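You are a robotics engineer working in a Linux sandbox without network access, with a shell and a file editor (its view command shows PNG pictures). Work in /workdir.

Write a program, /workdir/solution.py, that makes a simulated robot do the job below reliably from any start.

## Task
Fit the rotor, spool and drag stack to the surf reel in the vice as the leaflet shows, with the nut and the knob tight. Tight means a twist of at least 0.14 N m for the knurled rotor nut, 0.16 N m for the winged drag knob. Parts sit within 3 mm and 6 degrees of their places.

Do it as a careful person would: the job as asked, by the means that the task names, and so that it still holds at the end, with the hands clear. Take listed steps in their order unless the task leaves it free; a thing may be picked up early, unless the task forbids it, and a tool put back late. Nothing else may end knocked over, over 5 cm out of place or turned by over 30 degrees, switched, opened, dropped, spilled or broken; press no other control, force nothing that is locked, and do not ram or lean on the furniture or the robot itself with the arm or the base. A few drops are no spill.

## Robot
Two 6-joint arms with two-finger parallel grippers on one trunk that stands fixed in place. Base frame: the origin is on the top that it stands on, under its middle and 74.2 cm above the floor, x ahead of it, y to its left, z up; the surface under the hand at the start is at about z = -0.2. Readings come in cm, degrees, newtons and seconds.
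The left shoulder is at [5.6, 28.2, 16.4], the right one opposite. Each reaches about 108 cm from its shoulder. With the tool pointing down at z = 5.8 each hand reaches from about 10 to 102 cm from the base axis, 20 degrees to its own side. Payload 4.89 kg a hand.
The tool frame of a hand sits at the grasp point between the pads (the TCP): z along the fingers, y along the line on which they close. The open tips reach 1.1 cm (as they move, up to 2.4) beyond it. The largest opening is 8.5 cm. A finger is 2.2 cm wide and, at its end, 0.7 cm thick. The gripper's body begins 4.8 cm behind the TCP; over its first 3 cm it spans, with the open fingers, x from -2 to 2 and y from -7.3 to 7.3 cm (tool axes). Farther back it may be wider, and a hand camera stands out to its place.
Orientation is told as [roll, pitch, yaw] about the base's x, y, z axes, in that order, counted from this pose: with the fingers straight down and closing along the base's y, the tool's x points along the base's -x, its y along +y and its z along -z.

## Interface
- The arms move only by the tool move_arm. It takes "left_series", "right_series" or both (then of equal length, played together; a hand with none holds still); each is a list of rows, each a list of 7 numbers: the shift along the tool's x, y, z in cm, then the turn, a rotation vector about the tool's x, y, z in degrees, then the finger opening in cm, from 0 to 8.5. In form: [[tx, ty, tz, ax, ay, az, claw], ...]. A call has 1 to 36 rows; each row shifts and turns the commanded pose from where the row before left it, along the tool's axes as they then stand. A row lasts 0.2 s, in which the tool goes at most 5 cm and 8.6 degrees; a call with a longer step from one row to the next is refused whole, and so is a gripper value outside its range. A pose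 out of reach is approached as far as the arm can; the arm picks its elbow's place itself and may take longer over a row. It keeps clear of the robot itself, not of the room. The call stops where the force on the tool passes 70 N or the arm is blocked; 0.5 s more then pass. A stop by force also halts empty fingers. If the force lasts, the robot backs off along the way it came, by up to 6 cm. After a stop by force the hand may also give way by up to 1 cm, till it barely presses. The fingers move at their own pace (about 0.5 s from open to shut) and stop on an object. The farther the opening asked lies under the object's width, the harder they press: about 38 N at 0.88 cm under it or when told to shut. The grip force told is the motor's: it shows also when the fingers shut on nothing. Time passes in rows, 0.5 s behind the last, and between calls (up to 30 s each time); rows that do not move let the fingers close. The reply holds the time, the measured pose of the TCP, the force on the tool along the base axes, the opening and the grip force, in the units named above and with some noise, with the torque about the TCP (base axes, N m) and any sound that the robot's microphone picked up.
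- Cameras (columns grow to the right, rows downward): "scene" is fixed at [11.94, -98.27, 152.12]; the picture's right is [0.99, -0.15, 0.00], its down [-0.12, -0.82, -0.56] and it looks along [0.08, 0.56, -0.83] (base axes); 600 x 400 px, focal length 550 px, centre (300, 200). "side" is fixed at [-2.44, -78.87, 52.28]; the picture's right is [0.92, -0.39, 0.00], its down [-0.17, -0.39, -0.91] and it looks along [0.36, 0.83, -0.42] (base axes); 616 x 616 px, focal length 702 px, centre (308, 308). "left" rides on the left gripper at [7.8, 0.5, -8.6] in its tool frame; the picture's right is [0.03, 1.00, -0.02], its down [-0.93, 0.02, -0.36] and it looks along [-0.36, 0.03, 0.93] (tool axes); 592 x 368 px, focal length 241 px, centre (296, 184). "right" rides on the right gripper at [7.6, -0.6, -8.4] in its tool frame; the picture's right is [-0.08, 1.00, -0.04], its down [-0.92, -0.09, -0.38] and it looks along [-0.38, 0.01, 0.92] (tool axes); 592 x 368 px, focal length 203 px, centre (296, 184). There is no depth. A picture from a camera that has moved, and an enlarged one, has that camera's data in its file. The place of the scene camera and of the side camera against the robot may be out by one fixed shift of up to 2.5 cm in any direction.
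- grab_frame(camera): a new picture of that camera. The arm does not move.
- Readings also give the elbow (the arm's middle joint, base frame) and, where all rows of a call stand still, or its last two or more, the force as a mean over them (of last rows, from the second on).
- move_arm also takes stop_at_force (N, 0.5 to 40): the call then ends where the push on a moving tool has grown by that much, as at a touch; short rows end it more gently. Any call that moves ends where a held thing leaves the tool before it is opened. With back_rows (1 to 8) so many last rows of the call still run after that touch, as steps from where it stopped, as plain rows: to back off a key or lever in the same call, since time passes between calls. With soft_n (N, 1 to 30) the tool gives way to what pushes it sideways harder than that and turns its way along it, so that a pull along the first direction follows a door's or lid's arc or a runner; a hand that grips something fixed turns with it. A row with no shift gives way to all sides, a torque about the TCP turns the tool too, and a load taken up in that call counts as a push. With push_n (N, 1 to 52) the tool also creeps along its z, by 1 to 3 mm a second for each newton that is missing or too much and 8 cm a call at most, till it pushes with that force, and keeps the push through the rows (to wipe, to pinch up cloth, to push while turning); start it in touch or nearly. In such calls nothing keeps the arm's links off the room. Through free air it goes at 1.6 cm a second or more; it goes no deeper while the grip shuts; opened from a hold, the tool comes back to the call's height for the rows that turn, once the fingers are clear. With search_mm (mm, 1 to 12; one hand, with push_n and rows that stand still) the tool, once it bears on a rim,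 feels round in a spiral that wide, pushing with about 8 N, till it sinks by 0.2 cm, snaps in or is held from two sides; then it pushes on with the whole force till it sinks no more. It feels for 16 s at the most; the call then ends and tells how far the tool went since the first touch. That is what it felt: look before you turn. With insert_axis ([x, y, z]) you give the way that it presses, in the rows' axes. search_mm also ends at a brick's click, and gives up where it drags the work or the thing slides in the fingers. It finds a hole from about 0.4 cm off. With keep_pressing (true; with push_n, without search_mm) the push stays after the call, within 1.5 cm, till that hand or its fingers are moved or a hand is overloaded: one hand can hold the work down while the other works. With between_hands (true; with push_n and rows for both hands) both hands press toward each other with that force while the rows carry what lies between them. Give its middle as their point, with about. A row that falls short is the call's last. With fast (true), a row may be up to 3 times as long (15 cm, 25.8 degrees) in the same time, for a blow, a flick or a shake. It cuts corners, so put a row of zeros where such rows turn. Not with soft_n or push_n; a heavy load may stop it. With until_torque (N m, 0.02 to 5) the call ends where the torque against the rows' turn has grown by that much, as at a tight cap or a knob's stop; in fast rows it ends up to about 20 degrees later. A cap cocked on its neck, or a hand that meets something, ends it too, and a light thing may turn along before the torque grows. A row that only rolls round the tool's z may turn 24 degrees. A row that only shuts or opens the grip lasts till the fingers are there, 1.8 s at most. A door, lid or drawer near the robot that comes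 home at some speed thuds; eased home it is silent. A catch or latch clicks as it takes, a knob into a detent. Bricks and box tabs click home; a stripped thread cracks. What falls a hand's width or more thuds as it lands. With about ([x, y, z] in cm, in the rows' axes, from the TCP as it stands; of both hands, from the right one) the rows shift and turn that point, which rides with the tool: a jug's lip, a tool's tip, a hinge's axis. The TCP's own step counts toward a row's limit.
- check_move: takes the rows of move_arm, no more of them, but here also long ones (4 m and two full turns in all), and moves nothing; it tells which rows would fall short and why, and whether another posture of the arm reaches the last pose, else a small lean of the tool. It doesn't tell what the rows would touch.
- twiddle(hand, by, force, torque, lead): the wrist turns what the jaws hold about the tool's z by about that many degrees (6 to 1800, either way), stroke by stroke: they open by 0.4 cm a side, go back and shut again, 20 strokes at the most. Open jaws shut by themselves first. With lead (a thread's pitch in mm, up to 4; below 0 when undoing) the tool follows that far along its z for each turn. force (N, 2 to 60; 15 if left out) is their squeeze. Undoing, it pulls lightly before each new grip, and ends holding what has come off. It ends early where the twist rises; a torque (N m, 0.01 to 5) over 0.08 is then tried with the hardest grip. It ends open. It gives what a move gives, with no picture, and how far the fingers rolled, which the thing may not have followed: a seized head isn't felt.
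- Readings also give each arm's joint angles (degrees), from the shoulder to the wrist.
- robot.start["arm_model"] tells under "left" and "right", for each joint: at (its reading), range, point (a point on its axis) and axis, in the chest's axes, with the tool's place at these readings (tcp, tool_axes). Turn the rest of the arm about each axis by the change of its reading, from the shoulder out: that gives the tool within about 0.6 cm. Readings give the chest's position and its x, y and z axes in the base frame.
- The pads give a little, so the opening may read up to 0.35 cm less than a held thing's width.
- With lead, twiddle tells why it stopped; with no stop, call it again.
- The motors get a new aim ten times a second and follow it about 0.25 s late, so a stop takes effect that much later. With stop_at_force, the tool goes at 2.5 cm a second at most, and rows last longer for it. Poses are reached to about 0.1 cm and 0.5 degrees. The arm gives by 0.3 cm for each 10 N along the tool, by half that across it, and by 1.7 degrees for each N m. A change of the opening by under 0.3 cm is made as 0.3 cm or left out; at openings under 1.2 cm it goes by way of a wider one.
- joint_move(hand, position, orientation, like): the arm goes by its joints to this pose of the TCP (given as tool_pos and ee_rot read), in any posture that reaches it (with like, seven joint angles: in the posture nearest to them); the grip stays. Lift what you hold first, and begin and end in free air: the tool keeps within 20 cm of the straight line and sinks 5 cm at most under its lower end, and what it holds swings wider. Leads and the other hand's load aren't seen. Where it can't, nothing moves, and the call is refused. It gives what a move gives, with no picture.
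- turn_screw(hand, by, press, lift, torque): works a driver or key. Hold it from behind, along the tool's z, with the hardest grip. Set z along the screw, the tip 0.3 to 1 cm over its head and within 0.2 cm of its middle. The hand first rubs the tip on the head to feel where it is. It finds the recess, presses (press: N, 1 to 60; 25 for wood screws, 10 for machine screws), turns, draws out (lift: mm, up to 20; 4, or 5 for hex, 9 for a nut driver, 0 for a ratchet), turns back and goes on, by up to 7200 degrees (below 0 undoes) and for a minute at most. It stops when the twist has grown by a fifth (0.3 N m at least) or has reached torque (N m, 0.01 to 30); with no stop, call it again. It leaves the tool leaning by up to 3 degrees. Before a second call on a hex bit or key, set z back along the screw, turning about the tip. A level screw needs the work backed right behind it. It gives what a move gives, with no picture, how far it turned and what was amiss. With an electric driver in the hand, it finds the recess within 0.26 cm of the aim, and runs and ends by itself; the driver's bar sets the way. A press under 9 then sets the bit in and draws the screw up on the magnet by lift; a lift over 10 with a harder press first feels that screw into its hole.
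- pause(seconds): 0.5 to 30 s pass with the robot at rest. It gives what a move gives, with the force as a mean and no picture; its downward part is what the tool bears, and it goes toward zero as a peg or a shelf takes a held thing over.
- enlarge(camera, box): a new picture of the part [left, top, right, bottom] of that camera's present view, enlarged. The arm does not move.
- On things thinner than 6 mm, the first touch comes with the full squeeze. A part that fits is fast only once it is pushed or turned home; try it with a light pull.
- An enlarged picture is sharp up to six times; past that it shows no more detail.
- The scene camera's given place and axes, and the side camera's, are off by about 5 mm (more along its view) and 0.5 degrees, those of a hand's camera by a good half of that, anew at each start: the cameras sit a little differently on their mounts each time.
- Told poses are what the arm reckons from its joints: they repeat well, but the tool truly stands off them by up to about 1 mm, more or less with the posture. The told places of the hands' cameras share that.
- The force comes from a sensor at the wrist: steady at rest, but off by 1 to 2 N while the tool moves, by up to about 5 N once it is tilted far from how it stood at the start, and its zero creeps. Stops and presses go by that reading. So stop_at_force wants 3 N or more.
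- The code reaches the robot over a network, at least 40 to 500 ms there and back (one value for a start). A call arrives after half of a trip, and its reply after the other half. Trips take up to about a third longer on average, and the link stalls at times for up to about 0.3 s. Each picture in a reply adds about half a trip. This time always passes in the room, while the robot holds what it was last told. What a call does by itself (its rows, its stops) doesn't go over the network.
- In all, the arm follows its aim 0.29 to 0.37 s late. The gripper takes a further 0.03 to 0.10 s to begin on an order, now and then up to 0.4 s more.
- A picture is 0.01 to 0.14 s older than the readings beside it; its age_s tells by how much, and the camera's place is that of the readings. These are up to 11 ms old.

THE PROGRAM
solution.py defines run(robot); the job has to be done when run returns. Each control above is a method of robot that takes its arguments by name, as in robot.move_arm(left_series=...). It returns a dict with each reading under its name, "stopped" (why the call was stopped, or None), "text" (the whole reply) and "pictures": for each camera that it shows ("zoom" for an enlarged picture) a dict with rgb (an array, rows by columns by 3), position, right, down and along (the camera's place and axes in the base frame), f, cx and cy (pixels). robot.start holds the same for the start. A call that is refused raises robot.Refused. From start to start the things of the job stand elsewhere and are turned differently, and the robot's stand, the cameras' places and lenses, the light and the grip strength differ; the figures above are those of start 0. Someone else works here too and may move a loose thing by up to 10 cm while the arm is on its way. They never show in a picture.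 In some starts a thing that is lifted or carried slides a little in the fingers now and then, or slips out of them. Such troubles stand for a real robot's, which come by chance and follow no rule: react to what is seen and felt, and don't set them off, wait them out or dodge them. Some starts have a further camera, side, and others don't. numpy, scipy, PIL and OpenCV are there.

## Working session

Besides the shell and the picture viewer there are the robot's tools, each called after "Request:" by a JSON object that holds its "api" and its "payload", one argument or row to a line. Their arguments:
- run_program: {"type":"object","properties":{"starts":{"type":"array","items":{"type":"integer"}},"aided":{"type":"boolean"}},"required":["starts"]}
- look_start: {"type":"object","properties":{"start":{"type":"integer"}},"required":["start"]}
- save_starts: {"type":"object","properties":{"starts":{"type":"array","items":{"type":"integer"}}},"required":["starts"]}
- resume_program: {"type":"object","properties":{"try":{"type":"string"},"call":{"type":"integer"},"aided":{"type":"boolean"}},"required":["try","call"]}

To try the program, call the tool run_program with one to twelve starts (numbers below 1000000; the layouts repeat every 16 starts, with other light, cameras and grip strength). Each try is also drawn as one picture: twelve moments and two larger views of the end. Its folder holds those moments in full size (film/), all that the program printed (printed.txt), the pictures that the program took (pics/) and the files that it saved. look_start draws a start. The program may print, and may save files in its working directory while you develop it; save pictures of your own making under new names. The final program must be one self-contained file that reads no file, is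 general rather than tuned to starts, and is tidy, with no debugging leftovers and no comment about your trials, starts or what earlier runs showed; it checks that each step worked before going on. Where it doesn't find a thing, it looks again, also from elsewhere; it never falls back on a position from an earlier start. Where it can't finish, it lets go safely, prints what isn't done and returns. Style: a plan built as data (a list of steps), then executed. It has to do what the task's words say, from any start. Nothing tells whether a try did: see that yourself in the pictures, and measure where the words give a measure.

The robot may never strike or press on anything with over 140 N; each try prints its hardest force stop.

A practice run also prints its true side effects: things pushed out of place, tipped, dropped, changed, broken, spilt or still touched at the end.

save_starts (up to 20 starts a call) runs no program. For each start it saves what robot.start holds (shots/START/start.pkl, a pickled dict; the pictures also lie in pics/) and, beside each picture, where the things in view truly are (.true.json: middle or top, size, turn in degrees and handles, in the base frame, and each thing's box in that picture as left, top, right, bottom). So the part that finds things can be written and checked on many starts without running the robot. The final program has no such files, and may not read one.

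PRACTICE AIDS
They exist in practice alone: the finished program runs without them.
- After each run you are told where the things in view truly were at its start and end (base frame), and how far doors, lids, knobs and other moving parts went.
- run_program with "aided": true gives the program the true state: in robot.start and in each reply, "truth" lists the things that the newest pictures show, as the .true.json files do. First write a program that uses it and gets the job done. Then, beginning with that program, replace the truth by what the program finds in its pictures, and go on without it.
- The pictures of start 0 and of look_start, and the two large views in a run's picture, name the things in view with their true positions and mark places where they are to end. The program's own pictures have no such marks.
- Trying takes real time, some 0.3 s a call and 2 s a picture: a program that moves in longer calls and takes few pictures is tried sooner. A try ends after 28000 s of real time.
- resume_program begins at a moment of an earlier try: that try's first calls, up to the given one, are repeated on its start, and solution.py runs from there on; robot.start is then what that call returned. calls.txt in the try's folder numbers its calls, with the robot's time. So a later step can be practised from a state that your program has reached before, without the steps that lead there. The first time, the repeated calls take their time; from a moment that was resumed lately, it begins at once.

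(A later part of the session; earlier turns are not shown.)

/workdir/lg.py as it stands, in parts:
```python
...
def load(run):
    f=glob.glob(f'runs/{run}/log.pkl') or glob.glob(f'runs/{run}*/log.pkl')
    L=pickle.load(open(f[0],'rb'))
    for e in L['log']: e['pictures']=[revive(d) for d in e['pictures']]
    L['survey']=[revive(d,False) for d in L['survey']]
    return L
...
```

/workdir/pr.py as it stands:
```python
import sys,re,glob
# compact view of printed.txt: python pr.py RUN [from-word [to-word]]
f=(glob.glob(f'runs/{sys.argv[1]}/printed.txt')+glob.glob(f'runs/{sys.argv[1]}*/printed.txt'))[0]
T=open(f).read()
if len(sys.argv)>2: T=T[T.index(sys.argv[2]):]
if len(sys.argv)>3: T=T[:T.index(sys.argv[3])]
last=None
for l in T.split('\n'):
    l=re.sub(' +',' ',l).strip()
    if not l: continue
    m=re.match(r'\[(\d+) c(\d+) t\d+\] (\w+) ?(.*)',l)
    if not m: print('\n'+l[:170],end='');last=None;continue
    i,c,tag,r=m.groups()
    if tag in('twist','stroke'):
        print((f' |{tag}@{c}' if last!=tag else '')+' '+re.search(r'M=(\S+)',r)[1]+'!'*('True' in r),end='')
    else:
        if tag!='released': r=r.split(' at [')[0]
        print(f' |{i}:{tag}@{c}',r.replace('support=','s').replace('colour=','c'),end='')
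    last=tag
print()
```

View /workdir/runs/038_start134/film.png

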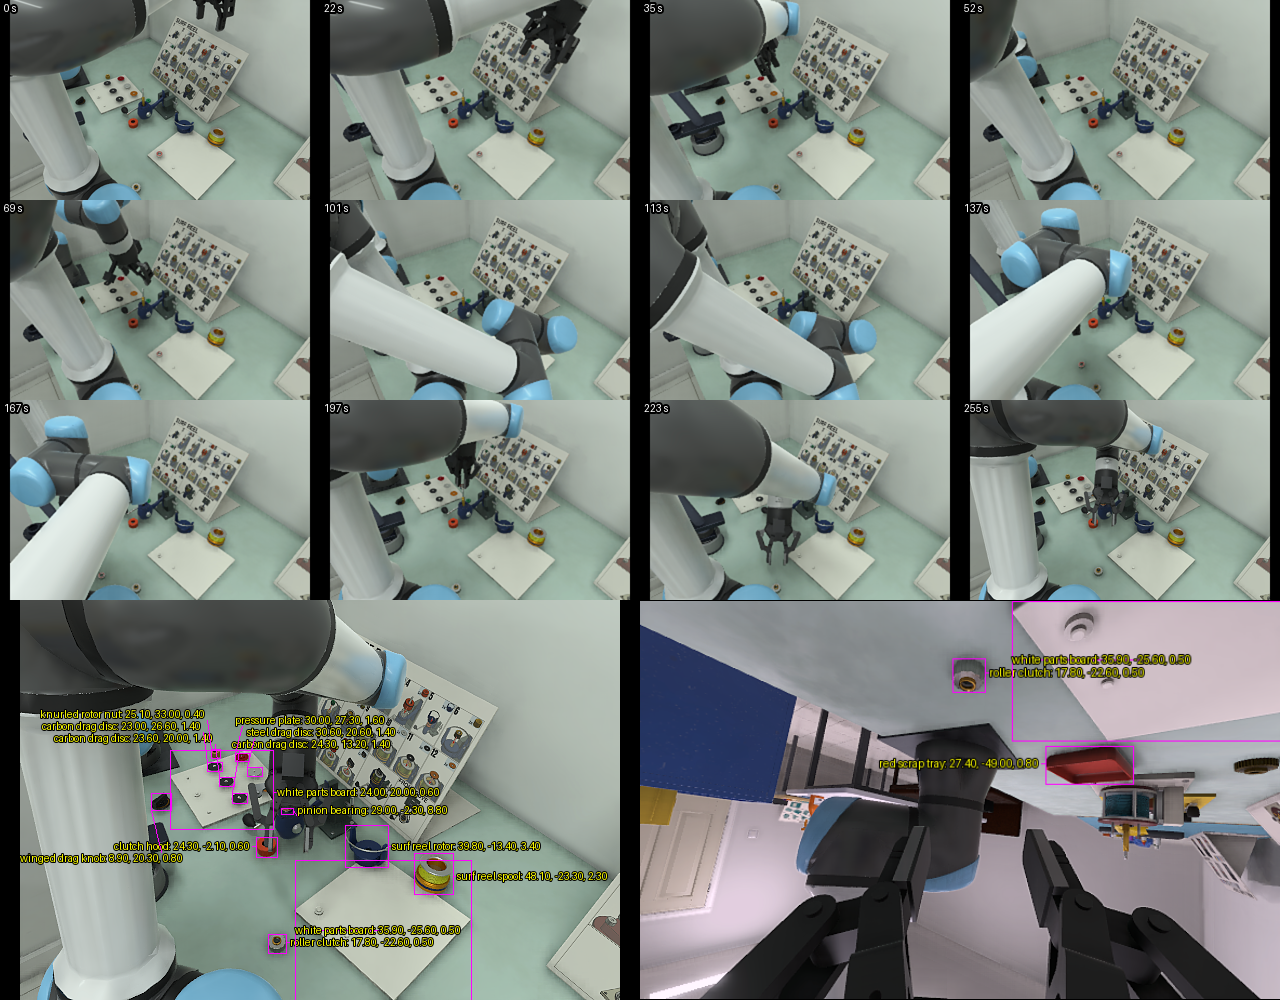

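```bash
cd /workdir && cat off.py; cat src/d_bench.py
```

```text
from lg import *
np.set_printoptions(suppress=True,linewidth=170,precision=2)
class Fake:
    class Refused(Exception): pass
    def __init__(s,start): s.start=start
def job_of(L,note=True):
    j=Job(Fake(L['start']),[s.part for s in PLAN if isinstance(s,Fit)]);b=j.bench
    b.pictures=L['survey'];b.reel=L['reel'];b.height=L['height'];b.map_surroundings()
    j.tips={a:L['tips'].get(a.side,L['reel']) for a in j.pilot.arms}
    if note:
        for p in b.pictures:b.note(p)
    return j
def put(arm,tool):
    arm.readings[arm.side+'_tool_pos']=place(tool);arm.readings[arm.side+'_ee_rot']=Rotation.from_matrix((tool@hand_down([0,0,0]))[:3,:3]).as_euler('xyz',degrees=True)
def silhouette(im,p,shape,col=(255,0,0)):
    m=np.zeros(im.shape[:2],np.uint8);d=carry(inverse(p.pose),shape[:,:3])[:,2];ok=d>shape[:,3]+2
    for u,r in zip(p.project(shape[ok,:3]),p.f*shape[ok,3]/d[ok]):
        if np.abs(u).max()<1e4: cv2.circle(m,u.astype(int).tolist(),int(r),1,-1)
    cv2.drawContours(im,cv2.findContours(m,cv2.RETR_EXTERNAL,cv2.CHAIN_APPROX_NONE)[0],-1,col,1);return im
def wire(im,p,boxes,pose,col=(0,255,0)):
    for b in boxes:
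        c=p.project(carry(pose,grid(*b)))
        for ax in range(3):
            for u,v in np.moveaxis(c,ax,2).reshape(-1,2,2):
                if max(np.abs(u).max(),np.abs(v).max())<1e4: cv2.line(im,u.astype(int).tolist(),v.astype(int).tolist(),col,1,cv2.LINE_AA)
    return im
def bright(p): return np.ascontiguousarray((255*np.clip(p.colours/230,0,1)**.7).astype(np.uint8))
# ---------------------------------------------------------------- the workplace

BOARD = 0.8          # the thickness of a parts board, and the height of the posts on it
LEAFLET_SLOPE = 1.9
LEAFLET_HEIGHT = 27.0
LOW_THINGS = 3.0     # the height of boards, posts and trays
WORK_RADIUS = 54.0   # what lies farther from the reel belongs to another job, and may be as tall as the reel


class Bench:
    """What the pictures from above have shown of the workplace, and what has been done there since."""

    def __init__(self, parts):
        self.loose = list(parts)
        self.fitted = []
        self.pictures = []
        self.sightings = {part: np.empty((0, 3)) for part in parts}
        self.reel = None
        self.height = 0.0
        self.chart = Chart((-20, -90), (95, 110), 0.5)
        self.bare = np.zeros(self.chart.shape, bool)
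        self.walls = np.empty((0, 3))
        self.backdrop = balls([], 0)

    def find_reel(self):
        """Looks for the place where the pictures agree on the colours of the reel's body, stem and pinion; true if there is one."""
        chart = Chart((5, -50), (70, 60), 0.25)
        shares = []
        for colour, _, z in REEL_MARKS:
            seen = sum(p.from_above(np.dstack([colour.likeness(p.hsv) * p.unhidden, p.unhidden]), chart, SHAFT_HEIGHT + z)
                       for p in self.pictures)
            shares.append(np.sqrt(cv2.GaussianBlur(seen[..., 0] / np.maximum(seen[..., 1], 1), (0, 0), 1.2)))
        yaws = np.arange(-180, 180, 4)
        scores = np.array([np.mean([ndimage.shift(share, -level(yaw)[:2] * x / chart.cell, order=0)
                                    for share, (_, x, _) in zip(shares, REEL_MARKS)], axis=0) for yaw in yaws])
        if scores.max() < 0.7:
            return False
        best = np.unravel_index(scores.argmax(), scores.shape)
        self.reel = shift([*chart.places(best[1:]), SHAFT_HEIGHT]) @ turn(Z * yaws[best[0]])
        return True

    def fix_reel(self, tip):
        """Takes the measured tip of the shaft, and finds the reel's exact heading by the edges of the vice."""
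        self.reel = best_turn(VICE, shift(tip), heading(self.reel[:3, 0]) + np.arange(-12, 12, 0.25), self.pictures)
        self.height = tip[2] - SHAFT_HEIGHT

    def map_surroundings(self):
        """Finds the bare bench. Walls may stand at its sides and back, and leaflets rise behind the last of it."""
        layers = np.array([p.from_above(np.dstack([cv2.GaussianBlur(p.colours, (0, 0), 1.2), p.unhidden]),
                                        self.chart, self.height) for p in self.pictures])
        hidden = np.repeat(layers[..., 3:] < 0.99, 3, axis=-1)
        mosaic = np.ma.median(np.ma.array(layers[..., :3], mask=hidden), axis=0).filled(0)
        patches = ndimage.label(ndimage.binary_opening(is_bare(mosaic), np.ones((6, 6))))[0]
        self.bare = (patches > 0) & (np.bincount(patches.ravel())[patches] > 300)
        if not self.bare.any():
            raise Trouble("the bench is not to be seen")
        cells = self.chart.places(grid(*map(np.arange, self.chart.shape)))
        before_the_arms = self.bare & (cells[..., 0] > 15)
        self.find_walls(cells[before_the_arms], mosaic[before_the_arms])

        last = ndimage.grey_closing(np.where(self.bare, cells[..., 0], -99).max(0), 56)
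        foot = np.c_[np.maximum(last + 0.5, self.reel[0, 3] + 18), cells[0, :, 1], 0 * last + self.height][last > 0][::4]
        rises = np.arange(0, LEAFLET_HEIGHT + 1, 1.5)
        leaflets = balls([foot + [rise / LEAFLET_SLOPE, 0, rise] for rise in rises], 0.8)

        covered = cells[::5, ::5][~self.bare[::5, ::5]]
        covered = covered[self.within_walls(covered, 3)]
        ahead, aside = ((covered - place(self.reel)[:2]) @ self.reel[:2, :2]).T
        foreign = covered[(np.abs(aside) > WORK_RADIUS) & (np.abs(ahead) < 10)]
        piles = [np.c_[foreign, np.full(len(foreign), self.height + rise)] for rise in np.arange(3, SHAFT_HEIGHT + 2, 3)]
        self.backdrop = np.concatenate([leaflets, balls(piles, 2)])

    def find_walls(self, places, colours):
        """The bench ends where its pale surface does, or where that takes on the other tint of a wall."""
        tints = np.log(colours[:, 1] / colours[:, 0])
        alike = np.abs(tints - np.median(tints)) < 0.025
        outward = level(heading(self.reel[:3, 0]) + np.array([-90, 0, 90]))[:, :2]
        ends = []
        for distances in outward @ places.T:
            strips = (distances - distances.min()).astype(int)
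            ends.append(distances.min() + np.flatnonzero(np.bincount(strips, alike - 0.6) > 2).max(initial=0) + 0.5)
        self.walls = np.c_[outward, ends]

    def within_walls(self, places, margin=0.0):
        return np.all(places[:, :2] @ self.walls[:, :2].T < self.walls[:, 2] - margin, axis=1)

    def covered(self, spot, radius):
        """The share of the bench round this spot on which something lay at the survey."""
        cells = self.chart.places(grid(*map(np.arange, self.chart.shape)))
        return 1 - self.bare[norm(cells - spot[:2]) < radius + 0.5].mean()

    def open_spots(self):
        """Spots on the bare bench, each with its distance from the nearest thing that lay there at the survey."""
        room = ndimage.distance_transform_edt(self.bare)[::6, ::6] * self.chart.cell
        places = self.chart.places(6 * np.argwhere(room > 3))
        return [(np.r_[spot, self.height], distance) for spot, distance in zip(places, room[room > 3])]

    def add_sightings(self, part, seen):
        seen = seen[self.within_walls(seen) & (norm(seen[:, :2] - place(self.reel)[:2]) < WORK_RADIUS)]
        self.sightings[part] = np.concatenate([self.sightings[part], seen])

    def note(self, picture):
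        """Adds the parts that a picture from above seems to show."""
        picture.mask(np.concatenate([moved(self.reel, REEL_SHAPE), *self.fitted]), place(self.reel) - Z * 12)
        for part in set(self.loose):
            self.add_sightings(part, sightings(part, picture, self.height + BOARD))

    def expect(self, part, spot):
        self.add_sightings(part, np.array([[*spot[:2], 0.8]]))

    def forget(self, spot, radius, parts=None):
        for part in parts or self.sightings:
            self.sightings[part] = self.sightings[part][norm(self.sightings[part][:, :2] - spot[:2]) > radius]

    def leads(self, part, least):
        """The spots at which the part was sighted with at least this merit, the best first."""
        seen, leads = self.sightings[part][np.argsort(-self.sightings[part][:, 2])], []
        while len(seen):
            same = norm(seen[:, :2] - seen[0, :2]) < 1.5
            merit = np.r_[seen[same, 2], 0, 0][:3] @ [0.6, 0.25, 0.15]
            leads.append((merit, np.r_[seen[0, :2], self.height + BOARD]))
            seen = seen[~same]
        return [spot for merit, spot in sorted(leads, key=lambda lead: -lead[0]) if merit >= least]

    def all_sighted(self):
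        return all(len(self.leads(part, 0.5)) >= self.loose.count(part) for part in self.loose)

    def ground_under(self, part, pose):
        """The height of the bench or board on which the part lies, or on which its post stands."""
        lowest = pose[2, 3] - part.footing * np.sin(np.radians(tilt_of(pose)))
        return lowest - BOARD * (lowest > self.height + 1.6 * BOARD)

    def mount(self, part, pose):
        self.loose.remove(part)
        self.fitted.append(moved(pose, part.body))

    def obstacles(self, without=None):
        """All that stands on the bench, but for the part or the shaft at the given spot."""
        if self.reel is None:
            return self.backdrop
        things = [(place(self.reel), rod(-Z * 7.6, -Z * 0.3, 0.5))]
        for part in set(self.loose):
            top = part.height + BOARD * (part.height < BOARD)
            things += [(spot, drum(part.radius, -BOARD, top)) for spot in self.leads(part, 0.3)[:self.loose.count(part)]]
        shapes = [moved(shift(spot), shape) for spot, shape in things if without is None or norm((spot - without)[:2]) > 2]
        return np.concatenate([self.backdrop, moved(self.reel, REEL_SHAPE), *self.fitted, *shapes])
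```

```bash
cd /workdir && python pr.py 038_start137 "Done: fit the click" | cut -c1-2500 | head -30; cat src/b2_parts.py
```

```text
Done: fit the click wheel. |147:inspect@584 s0.88 c1.0 foot=-0.05 stance=0.0 |148:grasp@584 cost=0.0 side=left tilt=40.0 swing=None kind=Grip |149:hover@590 s0.56 c0.99 d=[ 0.09 0.09 -0.04] |150:gripped@592 w=5.88 F=[-1.5 -1.3 -2.3] g=36.6
TOPPLED surf reel spool 90 [18. 13.9 4.4] |151:inspect@605 s0.32 c0.87 foot=-0.44 stance=0.0 |152:inspect@605 s0.29 c0.0 foot=-0.77 stance=92.0 |153:inspect@605 s0.46 c0.03 foot=-0.12 stance=180.0 |154:inspect@610 s0.3 c0.68 foot=-0.75 stance=0.0 |155:inspect@610 s0.32 c0.0 foot=0.71 stance=92.0 |156:inspect@610 s0.5 c0.14 foot=-0.38 stance=180.0 |157:changes@613 n=[[16.3, 31.6, 0.5], [20.5, 11.9, 1.2], [36.8, 3.7, 0.3]] |158:inspect@617 s0.54 c0.04 foot=0.29 stance=0.0 |159:inspect@617 s0.41 c0.01 foot=-0.12 stance=92.0 |160:inspect@617 s0.82 c1.0 foot=-0.12 stance=180.0 |161:inspect@621 s0.53 c0.04 foot=0.34 stance=0.0 |162:inspect@621 s0.37 c0.0 foot=0.97 stance=92.0 |163:inspect@621 s0.7 c1.0 foot=0.03 stance=180.0 |164:grasp@621 cost=3.03 side=left tilt=50.0 swing=-90 kind=Grip |165:hover@627 s0.81 c1.0 d=[-0.08 0.02 -0.14] |166:gripped@629 w=6.08 F=[ 3. -1.2 -4.5] g=37.4 |167:laying@631 cost=-1.37 cramp=0.54 at=[19. 24. -0.94] |168:inspect@645 s0.45 c0.16 foot=-0.8 stance=0.0 |169:inspect@645 s0.85 c0.99 foot=-0.06 stance=92.0 |170:inspect@645 s0.64 c0.55 foot=0.06 stance=180.0 |171:inspect@649 s0.43 c0.41 foot=-0.44 stance=0.0 |172:inspect@649 s0.78 c0.99 foot=-0.05 stance=92.0 |173:inspect@649 s0.56 c0.55 foot=0.03 stance=180.0 |174:grasp@649 cost=6.19 side=left tilt=20.0 swing=0 kind=Grip |175:hover@655 s0.7 c0.99 d=[-0.06 0.01 0.04] |176:gripped@657 w=5.88 F=[ 0.9 0. -1.6] g=36.5 |177:laying@659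 cost=-1.37 cramp=0.54 at=[19. 24. -0.94] |178:inspect@673 s0.4 c0.42 foot=0.8 stance=0.0 |179:inspect@673 s0.8 c0.99 foot=-0.05 stance=92.0 |180:inspect@673 s0.63 c0.54 foot=0.66 stance=180.0 |181:inspect@677 s0.42 c0.21 foot=0.35 stance=0.0 |182:inspect@677 s0.78 c0.98 foot=-0.03 stance=92.0 |183:inspect@677 s0.61 c0.44 foot=0.3 stance=180.0 |184:grasp@677 cost=8.47 side=left tilt=58.0 swing=0 kind=Grip |185:hover@683 s0.78 c0.99 d=[-0.02 -0.04 0.01] |186:gripped@685 w=6.03 F=[ 3. -0.8 -1.1] g=36.0 |187:laying@687 cost=-1.37 cramp=0.54 at=[19. 24. -0.94] |188:inspect@701 s0.43 c0.4 foot=1.19 stance=0.0 |189:inspect@701 s0.78 c0.99 foot=-0.05 stance=92.0 |190:inspect@701 s0.63 c0.52 foot=0.21 stance=180.0 |191:inspect@705 s0.33 c0.34 foot=-0.55 stance=0.0 |192:inspect@705 s0.8 c0.99 foot=-0.12 stance=92.0 |193:inspect@705 s0.57 c0.56 foot=-0.72 stance=180.0 |194:grasp@705 cost=8.62 side=left tilt=20.0 swing=0 kind=Grip |195:hover@711 s0.66 c0.99 d=[-0.02 -0.06 0.18] |196:gripped@713 w=5.88 F=[ 0.8 -0.1 -1.3] g=36.8 |197:laying@715 cost=-1.37 cramp=0.54 at
Could not fit the surf reel spool: the surf reel spool could not be brought to the shaft.
Not done: fit the surf reel spool; fit the carbon drag disc; fit the steel drag disc; fit the carbon drag disc; fit the bronze drag disc; fit the carbon drag disc; fit th
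real 1687 s, cpu 386 s
# ---------------------------------------------------------------- the parts

ALL, NEAR, FAR = 0, 1, -1


@dataclass(frozen=True)
class Edge:
    """An edge of a part: points on it, their tangents, the side on which a camera sees it, its unevenness."""
    points: np.ndarray
    tangents: np.ndarray
    side: int = ALL
    rough: float = 0.0
    end: int = ALL   # 1 if it is seen only from the part's top end, -1 if only from its foot

    def seen_from(self, eye):
        sights = unit(eye - self.points)
        facing = (np.cross(self.tangents, Z) * sights).sum(1)
        seen = ((self.side == ALL) | (self.side * facing > 0.05)) & ((self.end == ALL) | (self.end * sights[:, 2] > 0.1))
        return self.points[seen], self.tangents[seen]


@dataclass(frozen=True)
class Flanks:
    """The two outlines of a round or oval body: points along its middle, and its radii there along x, y and z."""
    points: np.ndarray
    radii: np.ndarray
    rough: float = 0.0

    def seen_from(self, eye):
        out = self.radii * unit(self.radii * np.cross(np.gradient(self.points, axis=0), eye - self.points))
        flanks = np.array([self.points + out, self.points - out])
        return flanks.reshape(-1, 3), unit(np.gradient(flanks, axis=1)).reshape(-1, 3)


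def barrel(radius, low, high, rough=0.0):
    return Flanks(np.linspace(Z * low, Z * high, int(7 * (high - low)) + 2), np.array([radius, radius, 0]), rough)


def ring(radius, height, side=ALL, rough=0.0, end=ALL):
    out = level(np.arange(0, 360, 6 / radius ** 0.5))
    return Edge(out * radius + Z * height, np.cross(Z, out), side, rough, end)


def drum_edges(radius, low, high, under=(), over=(), rough=0.02):
    """The edges of a drum from any side. An end face that is in plain view is given by the radii of the rings on it."""
    edges = [ring(radius, low, NEAR, rough), ring(radius, high, NEAR, rough), barrel(radius, low + .05, high - .05, rough)]
    for end, height, radii in ((-1, low, under), (1, high, over)):
        edges += [ring(r, height, FAR if r == radius else ALL, rough, end) for r in radii]
    return tuple(edges)


def curve(points, side=ALL, rough=0.0):
    return Edge(points, unit(np.gradient(points, axis=0)), side, rough)


def rotor_arm(side):
    end = level(np.arange(0, 360, 15)) * [.65, .34, 0] + [0, 3.76 * side, 5.4]
    middles = np.linspace([0, 3.72 * side, 2], [0, 3.76 * side, 5.3], 25)
    return Flanks(middles, np.linspace([.93, .38, 0], [.65, .34, 0], 25)), curve(end, FAR)


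def rectangle(x, y, middle, side):
    corners = np.array([[x, -y, 0], [x, y, 0], [-x, y, 0], [-x, -y, 0]]) + middle
    return [curve(np.linspace(a, b, int(8 * norm(b - a)))[1:-1], side) for a, b in zip(corners, np.roll(corners, -1, 0))]


@dataclass(frozen=True)
class Colour:
    """A range of colours: the hue with its spread, and bounds for saturation and brightness."""
    hue: float = 0
    spread: float = 180
    saturation: tuple = (0, 1)
    brightness: tuple = (30, 1000)

    def likeness(self, hsv):
        """1 for colours in the range, falling off to 0 outside it."""
        hue, saturation, brightness = np.moveaxis(hsv, -1, 0)
        off = (np.maximum(np.abs(wrap(hue - self.hue)) - self.spread, 0) / 6,
               (saturation - np.clip(saturation, *self.saturation)) / 0.08,
               (brightness - np.clip(brightness, *self.brightness)) / 20)
        return np.exp(-sum(v ** 2 for v in off))


RED = Colour(0, 12, (.6, 1))
ORANGE = Colour(10, 14, (.42, 1))
COPPER = Colour(30, 8, (.42, 1))
GOLD = Colour(45, 13, (.25, 1))
LIME = Colour(66, 10, (.35, 1))
GREEN = Colour(150, 20, (.3, 1))
BLUE = Colour(226, 20, (.3, 1))
BLACK = Colour(saturation=(0, .35), brightness=(0, 85))
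DARK = Colour(saturation=(0, .35), brightness=(0, 110))
SILVER = Colour(saturation=(0, .16), brightness=(95, 1000))
PALE = Colour(saturation=(0, .2))
SEAL = Colour(345, 40, (.1, 1))


@dataclass(frozen=True)
class Band:
    """A flat ring of one colour on a part."""
    inner: float
    outer: float
    height: float
    colour: Colour

    def seen_from(self, _):
        return np.concatenate([ring(radius, self.height).points for radius in np.linspace(self.inner, self.outer, 5)[1:-1]])


@dataclass(frozen=True)
class Belt:
    """A stretch of one colour round a part's side."""
    outer: float
    low: float
    high: float
    colour: Colour

    def seen_from(self, eye):
        points = np.concatenate([ring(self.outer, height).points for height in np.linspace(self.low, self.high, 5)[1:-1]])
        return points[unit(points[:, :2]) @ unit(eye[:2]) > 0.5]


@dataclass(frozen=True)
class Grip:
    """A way to hold a part: its width there, the heights between which the fingertips end, the hand's turns."""
    width: float
    low: float
    high: float = np.inf
    yaws: tuple = tuple(range(0, 360, 10))
    aside: tuple = (0, 0)
    demerit: float = 0.0
    floor: float = -0.47   # how low the corners of slanting pads may come
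    ahead: float = 0.5     # how far towards those corners the hold may be

    def tool(self, yaw, tilt, floor):
        """The tool's pose in the part's frame, or None if the fingertips cannot get low enough above this floor."""
        ahead = np.clip(tilt / 40, -self.ahead, self.ahead)
        height = max(self.low, max(floor, self.floor) + (1.1 - abs(ahead)) * abs(np.sin(np.radians(tilt))))
        if height > self.high:
            return None
        return hand_down([*self.aside, height], yaw) @ turn(Y * tilt) @ shift([ahead, 0, -finger_reach(self.width)])


class Pinch(Grip):
    """A hold on a thin part that lies flat, where only the low corners of slanting pads get down beside it."""

    def tool(self, yaw, tilt, floor):
        if not 30 <= abs(tilt) <= 40:
            return None
        return hand_down(Z * self.low, yaw) @ turn(Y * tilt) @ shift([np.sign(tilt), 0, -finger_reach(self.width)])


class Dab(Grip):
    """Shut fingertips set on top of a part, to drag it out of a place where they cannot get round it."""

    def tool(self, yaw, tilt, floor):
        return hand_down([*self.aside, self.low], yaw) @ turn(Y * tilt) @ shift([np.sign(tilt), 0, -finger_reach(0)])


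@dataclass(frozen=True, eq=False)
class Part:
    name: str
    radius: float
    height: float
    edges: tuple
    bands: tuple = ()
    grips: tuple = ()
    shape: np.ndarray = None
    yaws: tuple = (0,)           # the turns about its bore in which it looks different
    telltales: tuple = ()        # further bands on it or round it, which tell it from things of like look
    recognised_at: float = .56   # how well outline and colours together have to match
    stance: np.ndarray = field(default_factory=lambda: np.eye(4))   # the frame of edges and bands in this one
    swing: float = 90            # by how much it has to be turned to come to rest nearer to upright

    @property
    def toppled(self):
        return tilt_of(self.stance) > 0

    @property
    def on_its_side(self):
        return 0 < tilt_of(self.stance) < 170

    @property
    def footing(self):
        """Half the width of what it stands on."""
        return 0.5 if self.on_its_side else self.bands[0].outer

    def lying(self, middle, edges, bands, holds, width=None, tilt=90, swing=90):
        """The part on its side, with its middle at this height, as a thing of its own whose frame stands upright."""
        stance = shift(Z * middle) @ turn(Y * tilt) @ shift(-Z * self.height / 2)
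        grips = tuple(Grip(width or 2 * middle, z - .6, z - .25, (0, 180), (x, 0), demerit=.3 * rank)
                      for rank, (x, _, z) in enumerate(carry(stance, np.outer(holds, Z))))
        return replace(self, radius=np.hypot(self.radius, self.height / 2), height=2 * middle, edges=edges, bands=bands,
                       grips=grips, shape=None, yaws=tuple(range(0, 360, 12)), telltales=(), stance=stance, swing=swing)

    def upturned(self, edges, bands, grip, swing=90):
        """The part upside down, as a thing of its own whose frame stands upright on the bench."""
        stance = shift(Z * self.height) @ turn(X * 180)
        return replace(self, edges=edges, bands=bands, grips=(grip,), yaws=(0,), telltales=(), stance=stance, swing=swing)

    @cached_property
    def body(self):
        return drum(self.radius, 0, self.height) if self.shape is None else self.shape

    @cached_property
    def dabs(self):
        """The dabs as far off its middle as they may be without tipping it."""
        asides = 0.75 * max(self.radius - 0.65 * self.height, 0) * level(np.arange(0, 360, 90))[:, :2]
        return tuple(Dab(0, self.height + .35, aside=aside, demerit=3.3) for aside in asides)

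    def middle(self, pose):
        return carry(pose, Z * self.height / 2)


def drag_disc(name, colour, **more):
    return Part(name, 1.65, .15, (ring(1.64, .13, FAR), ring(1.64, .06, NEAR, .02), ring(.37, .13, rough=.02)),
                (Band(.35, 1.65, .15, colour),), RIM_GRIPS, **more)


RIM_GRIPS = Grip(3.28, -.35, -.2), Pinch(3.28, .2, demerit=2)
BEARING = Part(
    "pinion bearing", 1.1, .8,
    (ring(.93, .81), ring(.70, .81), ring(1.08, .8, FAR), ring(1.1, .02, NEAR)),
    (Band(.93, 1.1, .8, SILVER), Band(.7, .93, .8, SEAL), Band(.52, .7, .8, SILVER)), (Grip(2.2, .25, .55),))
CLUTCH = Part(
    "roller clutch", 1.4, 1.55,
    (ring(1.35, 1.2, rough=.05), ring(1.25, 1.2, rough=.02), ring(.75, 1.53, FAR), ring(.75, 1.2, NEAR), ring(.6, 1.55)),
    (Band(.75, 1.34, 1.2, SILVER), Band(.54, .75, 1.5, GOLD)), (Grip(2.72, .45, .8),))
HOOD = Part(
    "clutch hood", 1.9, 1.85,
    (ring(1.9, 1.78), ring(.81, 1.79, NEAR), ring(1.9, .04, NEAR), barrel(1.9, .1, 1.7)),
    (Band(.8, 1.9, 1.8, ORANGE),), (Grip(3.8, .9, 1.3),))
BAIL = Flanks(level(np.arange(-75, 76, 3)) @ [[3.84, 0, .65], Y * 4.12, Z] + [.23, 0, 5.19], np.full(3, .07), .02)
ROTOR = Part(
    "surf reel rotor", 4.3, 5.8,
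    (ring(2.7, 2.04, FAR), ring(2.68, 0, NEAR), ring(.51, 1.89, NEAR), ring(.68, 2.17), BAIL,
     *rotor_arm(1), *rotor_arm(-1)),
    (Band(.58, 2.7, 2.2, BLUE),), tuple(Grip(.89, 4, 4.5, (0, 180), (0, y)) for y in (3.87, -3.87)),
    np.concatenate([drum(2.7, 0, 2.2), rod((0, 3.8, 1), (0, 3.8, 5.3), .6), rod((0, -3.8, 1), (0, -3.8, 5.3), .6),
                    balls(BAIL.points, .15)]), tuple(range(0, 360, 10)), recognised_at=.35)
NUT = Part(
    "knurled rotor nut", 1.1, 1.4,
    (ring(1.08, 1.4, rough=.03), ring(.65, 1.4), ring(1.08, 0, NEAR, .03), barrel(1.09, .1, 1.3)),
    (Band(.58, 1.08, 1.4, GOLD),), (Grip(2.2, .5, 1),), telltales=(Band(1.55, 1.9, .8, PALE),))
CLICK = Part(
    "click wheel", 1.1, .8,
    (ring(1.05, .8, rough=.06), ring(.455, .8), ring(.33, .68, FAR)),
    (Band(.42, 1.03, .8, GREEN),), (Grip(2.2, .2, .55),))
SPOOL = Part(
    "surf reel spool", 3.05, 4.35,
    (ring(2.96, 4.16), ring(1.85, 4.35), ring(3.05, .02, NEAR), ring(.31, 2.34)),
    (Band(1.86, 2.98, 4.3, SILVER),), (Grip(5.9, 3.4, 3.8),))
CARBON = drag_disc("carbon drag disc", BLACK)
STEEL = drag_disc("steel drag disc", SILVER)
BRONZE = drag_disc("bronze drag disc", COPPER, recognised_at=.35)
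PLATE = Part(
    "pressure plate", 1.65, .6,
    (ring(1.65, .18, FAR), ring(1.65, .08, NEAR, .02), ring(.88, .58, rough=.02), ring(.38, .58, rough=.02)),
    (Band(.35, 1.65, .3, RED),), RIM_GRIPS)
KNOB = Part(
    "winged drag knob", 2.1, 2.3,
    (ring(1.81, .95), ring(1.54, .95), ring(2.1, .79, FAR), ring(2.09, .62, NEAR), *rectangle(1.85, .47, Z * 2.22, FAR)),
    (Band(1.81, 2.1, .9, BLACK), Band(1.5, 1.81, .95, GOLD)),
    (*(Grip(.98, 1.25, 1.8, (0, 180), (x, 0), .4 * x * x, floor=1.2) for x in (0, 1, -1, 1.6, -1.6)),
     Grip(3.7, 1.25, 1.8, (90, 270), demerit=.4, floor=1.1), Grip(4.2, .35, .55, demerit=.8)),
    yaws=tuple(range(0, 180, 10)), telltales=(Band(.5, 1.3, .95, Colour(saturation=(0, .3))),), recognised_at=.3)

CLUTCH_RACE = drum_edges(1.36, 0, 1.2, (1.36, .62), (1.36,), rough=.04)
HOOD_SHELL = drum_edges(1.9, .02, 1.78, (1.9, 1.6), (1.9, .81))
SPOOL_SIDE = (*drum_edges(3.05, 0, 1.85, (3.05, 2.75)), *drum_edges(2.96, 4.03, 4.16, (), (2.96, 1.85)),
              barrel(2.62, 2.3, 3.8, .03))
SPOOL_UNDERSIDE = ring(3.05, .02, FAR), ring(2.72, .05, NEAR, .03), ring(1.8, 2.1, rough=.03), ring(.31, 2.34)
KNOB_UNDERSIDE = (ring(2.09, .62, FAR), ring(2.1, .79, NEAR), ring(1.27, 0, NEAR, .02), ring(1.27, .5, NEAR, .02),
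                  ring(.3, .13, FAR, .02))
TOPPLED = {
    BEARING: [BEARING.lying(1.1, drum_edges(1.1, 0, .8, *[(1.1, .93, .7)] * 2), (Belt(1.1, 0, .8, SILVER),), [.4])],
    CLUTCH: [CLUTCH.lying(1.38, CLUTCH_RACE + drum_edges(.75, 1.2, 1.55, (), (.75, .6))[1:], (Belt(1.36, 0, 1.2, SILVER),), [.6]),
             CLUTCH.upturned(CLUTCH_RACE, (Band(.75, 1.34, 0, SILVER), Band(.54, .75, 0, SILVER)), Grip(2.72, .7, 1.1))],
    HOOD: [HOOD.lying(1.9, HOOD_SHELL, (Belt(1.9, 0, 1.7, ORANGE),), [1]),
           HOOD.upturned(HOOD_SHELL, (Band(1.2, 1.9, 0, ORANGE),), Grip(3.8, .9, 1.3))],
    NUT: [NUT.lying(1.1, drum_edges(1.08, 0, 1.4, *[(1.08, .65)] * 2, .03), (Belt(1.08, 0, 1.4, GOLD),), [.7, 1])],
    CLICK: [CLICK.lying(1.1, drum_edges(1.05, 0, .8, *[(1.05, .455)] * 2, .05), (Belt(1.05, 0, .8, GREEN),), [.4, .9])],
    SPOOL: [SPOOL.lying(3, SPOOL_SIDE, (Belt(2.62, 2.3, 3.9, LIME),), [3.7], width=5.9, tilt=92),
            SPOOL.upturned(SPOOL_UNDERSIDE, (Band(2.7, 3.05, 0, GOLD),), Grip(6.1, 3.2, 3.7))],
    PLATE: [PLATE.upturned(drum_edges(1.65, 0, .18, (1.65, .38)), (Band(.4, 1.65, 0, RED),), Grip(3.28, .25, .4, ahead=.9), 104)],
    KNOB: [KNOB.lying(1.26, KNOB_UNDERSIDE, (Band(.5, 2, .3, DARK),), [.7], width=4.2, tilt=137, swing=104),
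           KNOB.upturned(KNOB_UNDERSIDE, (Band(.5, 2, .3, DARK),), Grip(4.2, 1, 1.3), 105)],
}

# The reel's frame has its origin at the tip of the shaft and x towards the vice.
SHAFT_HEIGHT = 16.6
SHAFT = Part("shaft", 2, 0, (ring(2, -7.61), ring(1.22, -7.61), ring(.5, -7.99, NEAR), barrel(.5, -7.2, -5.3),
                             ring(.3, -3.78, NEAR), barrel(.3, -3.6, -1.3), ring(.12, 0)))
VICE = Part("vice", 0, 0, tuple(rectangle(3.4, 4.5, [10.6, 0, .6 - SHAFT_HEIGHT], ALL)))
REEL_MARKS = ((BLUE, 0, -10.6), (BLUE, 1.5, -10.6), (BLUE, 4.5, -10.3), (BLUE, 6, -9.8), (BLUE, 7.5, -9.3),
              (GOLD, 0, -6.3), (GOLD, 0, -4.8))   # colour, x, z
REEL_SHAPE = moved(shift(-Z * SHAFT_HEIGHT), np.concatenate([
    *(rod((-.5, 0, z), (1.4, 0, z), 1.9) for z in (3.4, 4.8, 6.2)), drum(2, 7, 9),                      # body
    rod((3, 0, 5.6), (9.5, 0, 7.9), .6), rod((9.5, 0, 7), (9.5, 0, 10.6), .8),                          # stem, foot
    rod((.9, -1.7, 5.4), (.9, 2.1, 5.4), .8), rod((.9, 2.4, 5.4), (.9, 3.7, 5.4), .55),                 # axle
    rod((.9, 3.8, 5.4), (-4.6, 4.8, 2.9), .35), rod((-4.6, 4.8, 2.9), (-4.6, 6, 2.9), .4),              # crank
    rod((-4.6, 7, 2.9), (-4.6, 7.5, 2.9), 1.25),                                                        # its knob
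    block((7.2, 14), (-4.5, 4.5), (0, .6)), balls(grid([8.2, 13.1], [-3.6, 3.6], [.6]), .5),            # plate, bolts
    block((8.3, 13), (-2.6, 2.6), (.6, 9)),                                                             # jaws
    rod((11.8, -3, 7), (11.8, -5, 7), .7), rod((11.8, -4.9, 4), (11.8, -4.9, 10), .35)]))               # screw
```

```bash
cd /workdir; grep -l "kind=Pinch" runs/03[2-7]_*/printed.txt | while read f; do echo $f; grep -A3 "kind=Pinch" $f | grep -E "gripped|again" | cut -c1-120; done; python - <<'E'
from off import *
for s in (131,140):
    L=pickle.load(open(f'runs/038_start{s}/log.pkl','rb'))
    out=[]
    for m in L['moves']:
        if m[3].get('push_n') or (out and out[-1][0]==m[0]-1 and out[-1][1]):
            T=m[5].split('\n');g=lambda k:[l.split(': ')[1] for l in T if l.startswith(m[1]+k)][0]
            out.append((m[0],m[3].get('push_n'),g('_grip_w'),g('_grasp_f'),round(m[4][2,3],2),'LEFT' if 'left the tool' in m[5] else ''))
    print(s,L['height']);print(' '.join(('\n' if o[1] and float(o[2])>3.6 else '')+f"{o[1] or ''}:{o[2]}/{o[3]}/{o[4]}{o[5]}" for o in out[:45]))
E
```

```text
runs/034_start100/printed.txt
  [120 c514 t903] gripped w=3.19 F=[-0.3 -0.4  6.1] g=20.0
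runs/037_start131/printed.txt
Looking again: a part slipped out of the fingers.
Looking again: a part slipped out of the fingers.
  [225 c826 t1742] gripped w=3.23 F=[ 2.2 -0.3  4. ] g=19.5
runs/037_start140/printed.txt
Looking again: a part slipped out of the fingers.
  [237 c876 t1784] gripped w=3.23 F=[ 2.3 -0.1  4.1] g=19.3
131 -0.9207736659941421

6:4.33/0.5/1.53 6:3.04/0.1/1.83LEFT :3.04/0.1/7.51 
6:4.33/0.8/1.53 6:2.96/0.0/1.84LEFT :2.96/0.1/7.07 
6:4.28/0.4/1.44 6:3.15/18.1/1.55 :2.96/0.0/1.76LEFT 
6:4.33/0.1/1.54 6:3.15/3.6/1.66 :3.15/3.4/1.86 
6:4.33/0.5/1.54 6:3.09/0.3/1.66LEFT :3.09/0.7/8.14 
6:4.33/0.1/1.44 6:3.09/8.0/1.56 :3.09/7.6/1.74 
12:4.37/0.8/1.5 12:3.23/16.7/1.65 :3.23/16.2/1.66 
12:4.37/0.5/1.51 12:3.15/1.5/1.64 :3.0/0.5/1.83LEFT 
12:4.33/0.5/1.44 12:3.23/16.2/1.54 :3.23/16.9/1.54 
12:4.33/1.2/1.52 12:2.83/3.1/1.81 :3.13/0.1/2.08 
12:4.37/1.8/1.53 12:2.96/0.2/1.79LEFT :2.96/0.2/6.93 
12:4.33/1.7/1.46 
12:3.97/0.3/1.47 :3.04/1.2/1.55LEFT 
6:4.33/0.2/1.54 6:3.0/0.0/1.77LEFT :3.0/0.1/7.48 
6:4.28/0.5/1.55 6:3.13/0.0/1.75LEFT :3.13/0.0/6.91 
6:4.33/0.1/1.44 6:2.96/0.1/1.6LEFT :2.96/0.0/7.06
140 -0.2180914206244502

6:4.28/0.5/2.23 6:3.23/18.5/2.34 :3.23/18.3/2.44 
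6:4.28/0.6/2.22 6:3.2/18.0/2.37 :3.2/18.1/2.55 6:0.0/23.1/2.16 6:2.96/0.0/2.12 :2.99/0.1/2.3 
6:4.28/0.8/2.25 6:3.2/17.8/2.38 :3.2/17.8/2.47 
6:4.32/0.2/2.26 6:3.03/5.5/2.41 :3.09/0.0/2.56 
6:4.28/0.8/2.18 6:3.23/19.5/2.29 :3.23/19.1/2.47 
6:4.35/0.9/2.24 6:3.13/1.0/2.41LEFT :3.09/0.0/8.0 
6:4.28/0.1/2.27 6:3.03/1.4/2.38 :2.99/0.2/2.5 
6:4.28/0.0/2.18 6:2.96/0.0/2.3LEFT :2.96/0.1/7.88 
12:4.32/0.5/2.24 12:3.2/19.4/2.37 :3.2/18.2/2.38 
12:4.35/1.6/2.24 12:3.2/17.5/2.38 :3.2/16.5/2.38 
12:4.35/0.6/2.15 12:3.09/1.1/2.29 :3.03/0.2/2.3 
12:4.35/1.4/2.21 12:2.99/0.1/2.49LEFT :2.99/0.1/8.06 12:3.47/4.8/2.36 12:3.09/4.8/2.38 :2.96/1.3/2.4 
12:4.32/1.8/2.19 12:2.92/2.5/2.32 :2.86/0.6/2.33LEFT
```

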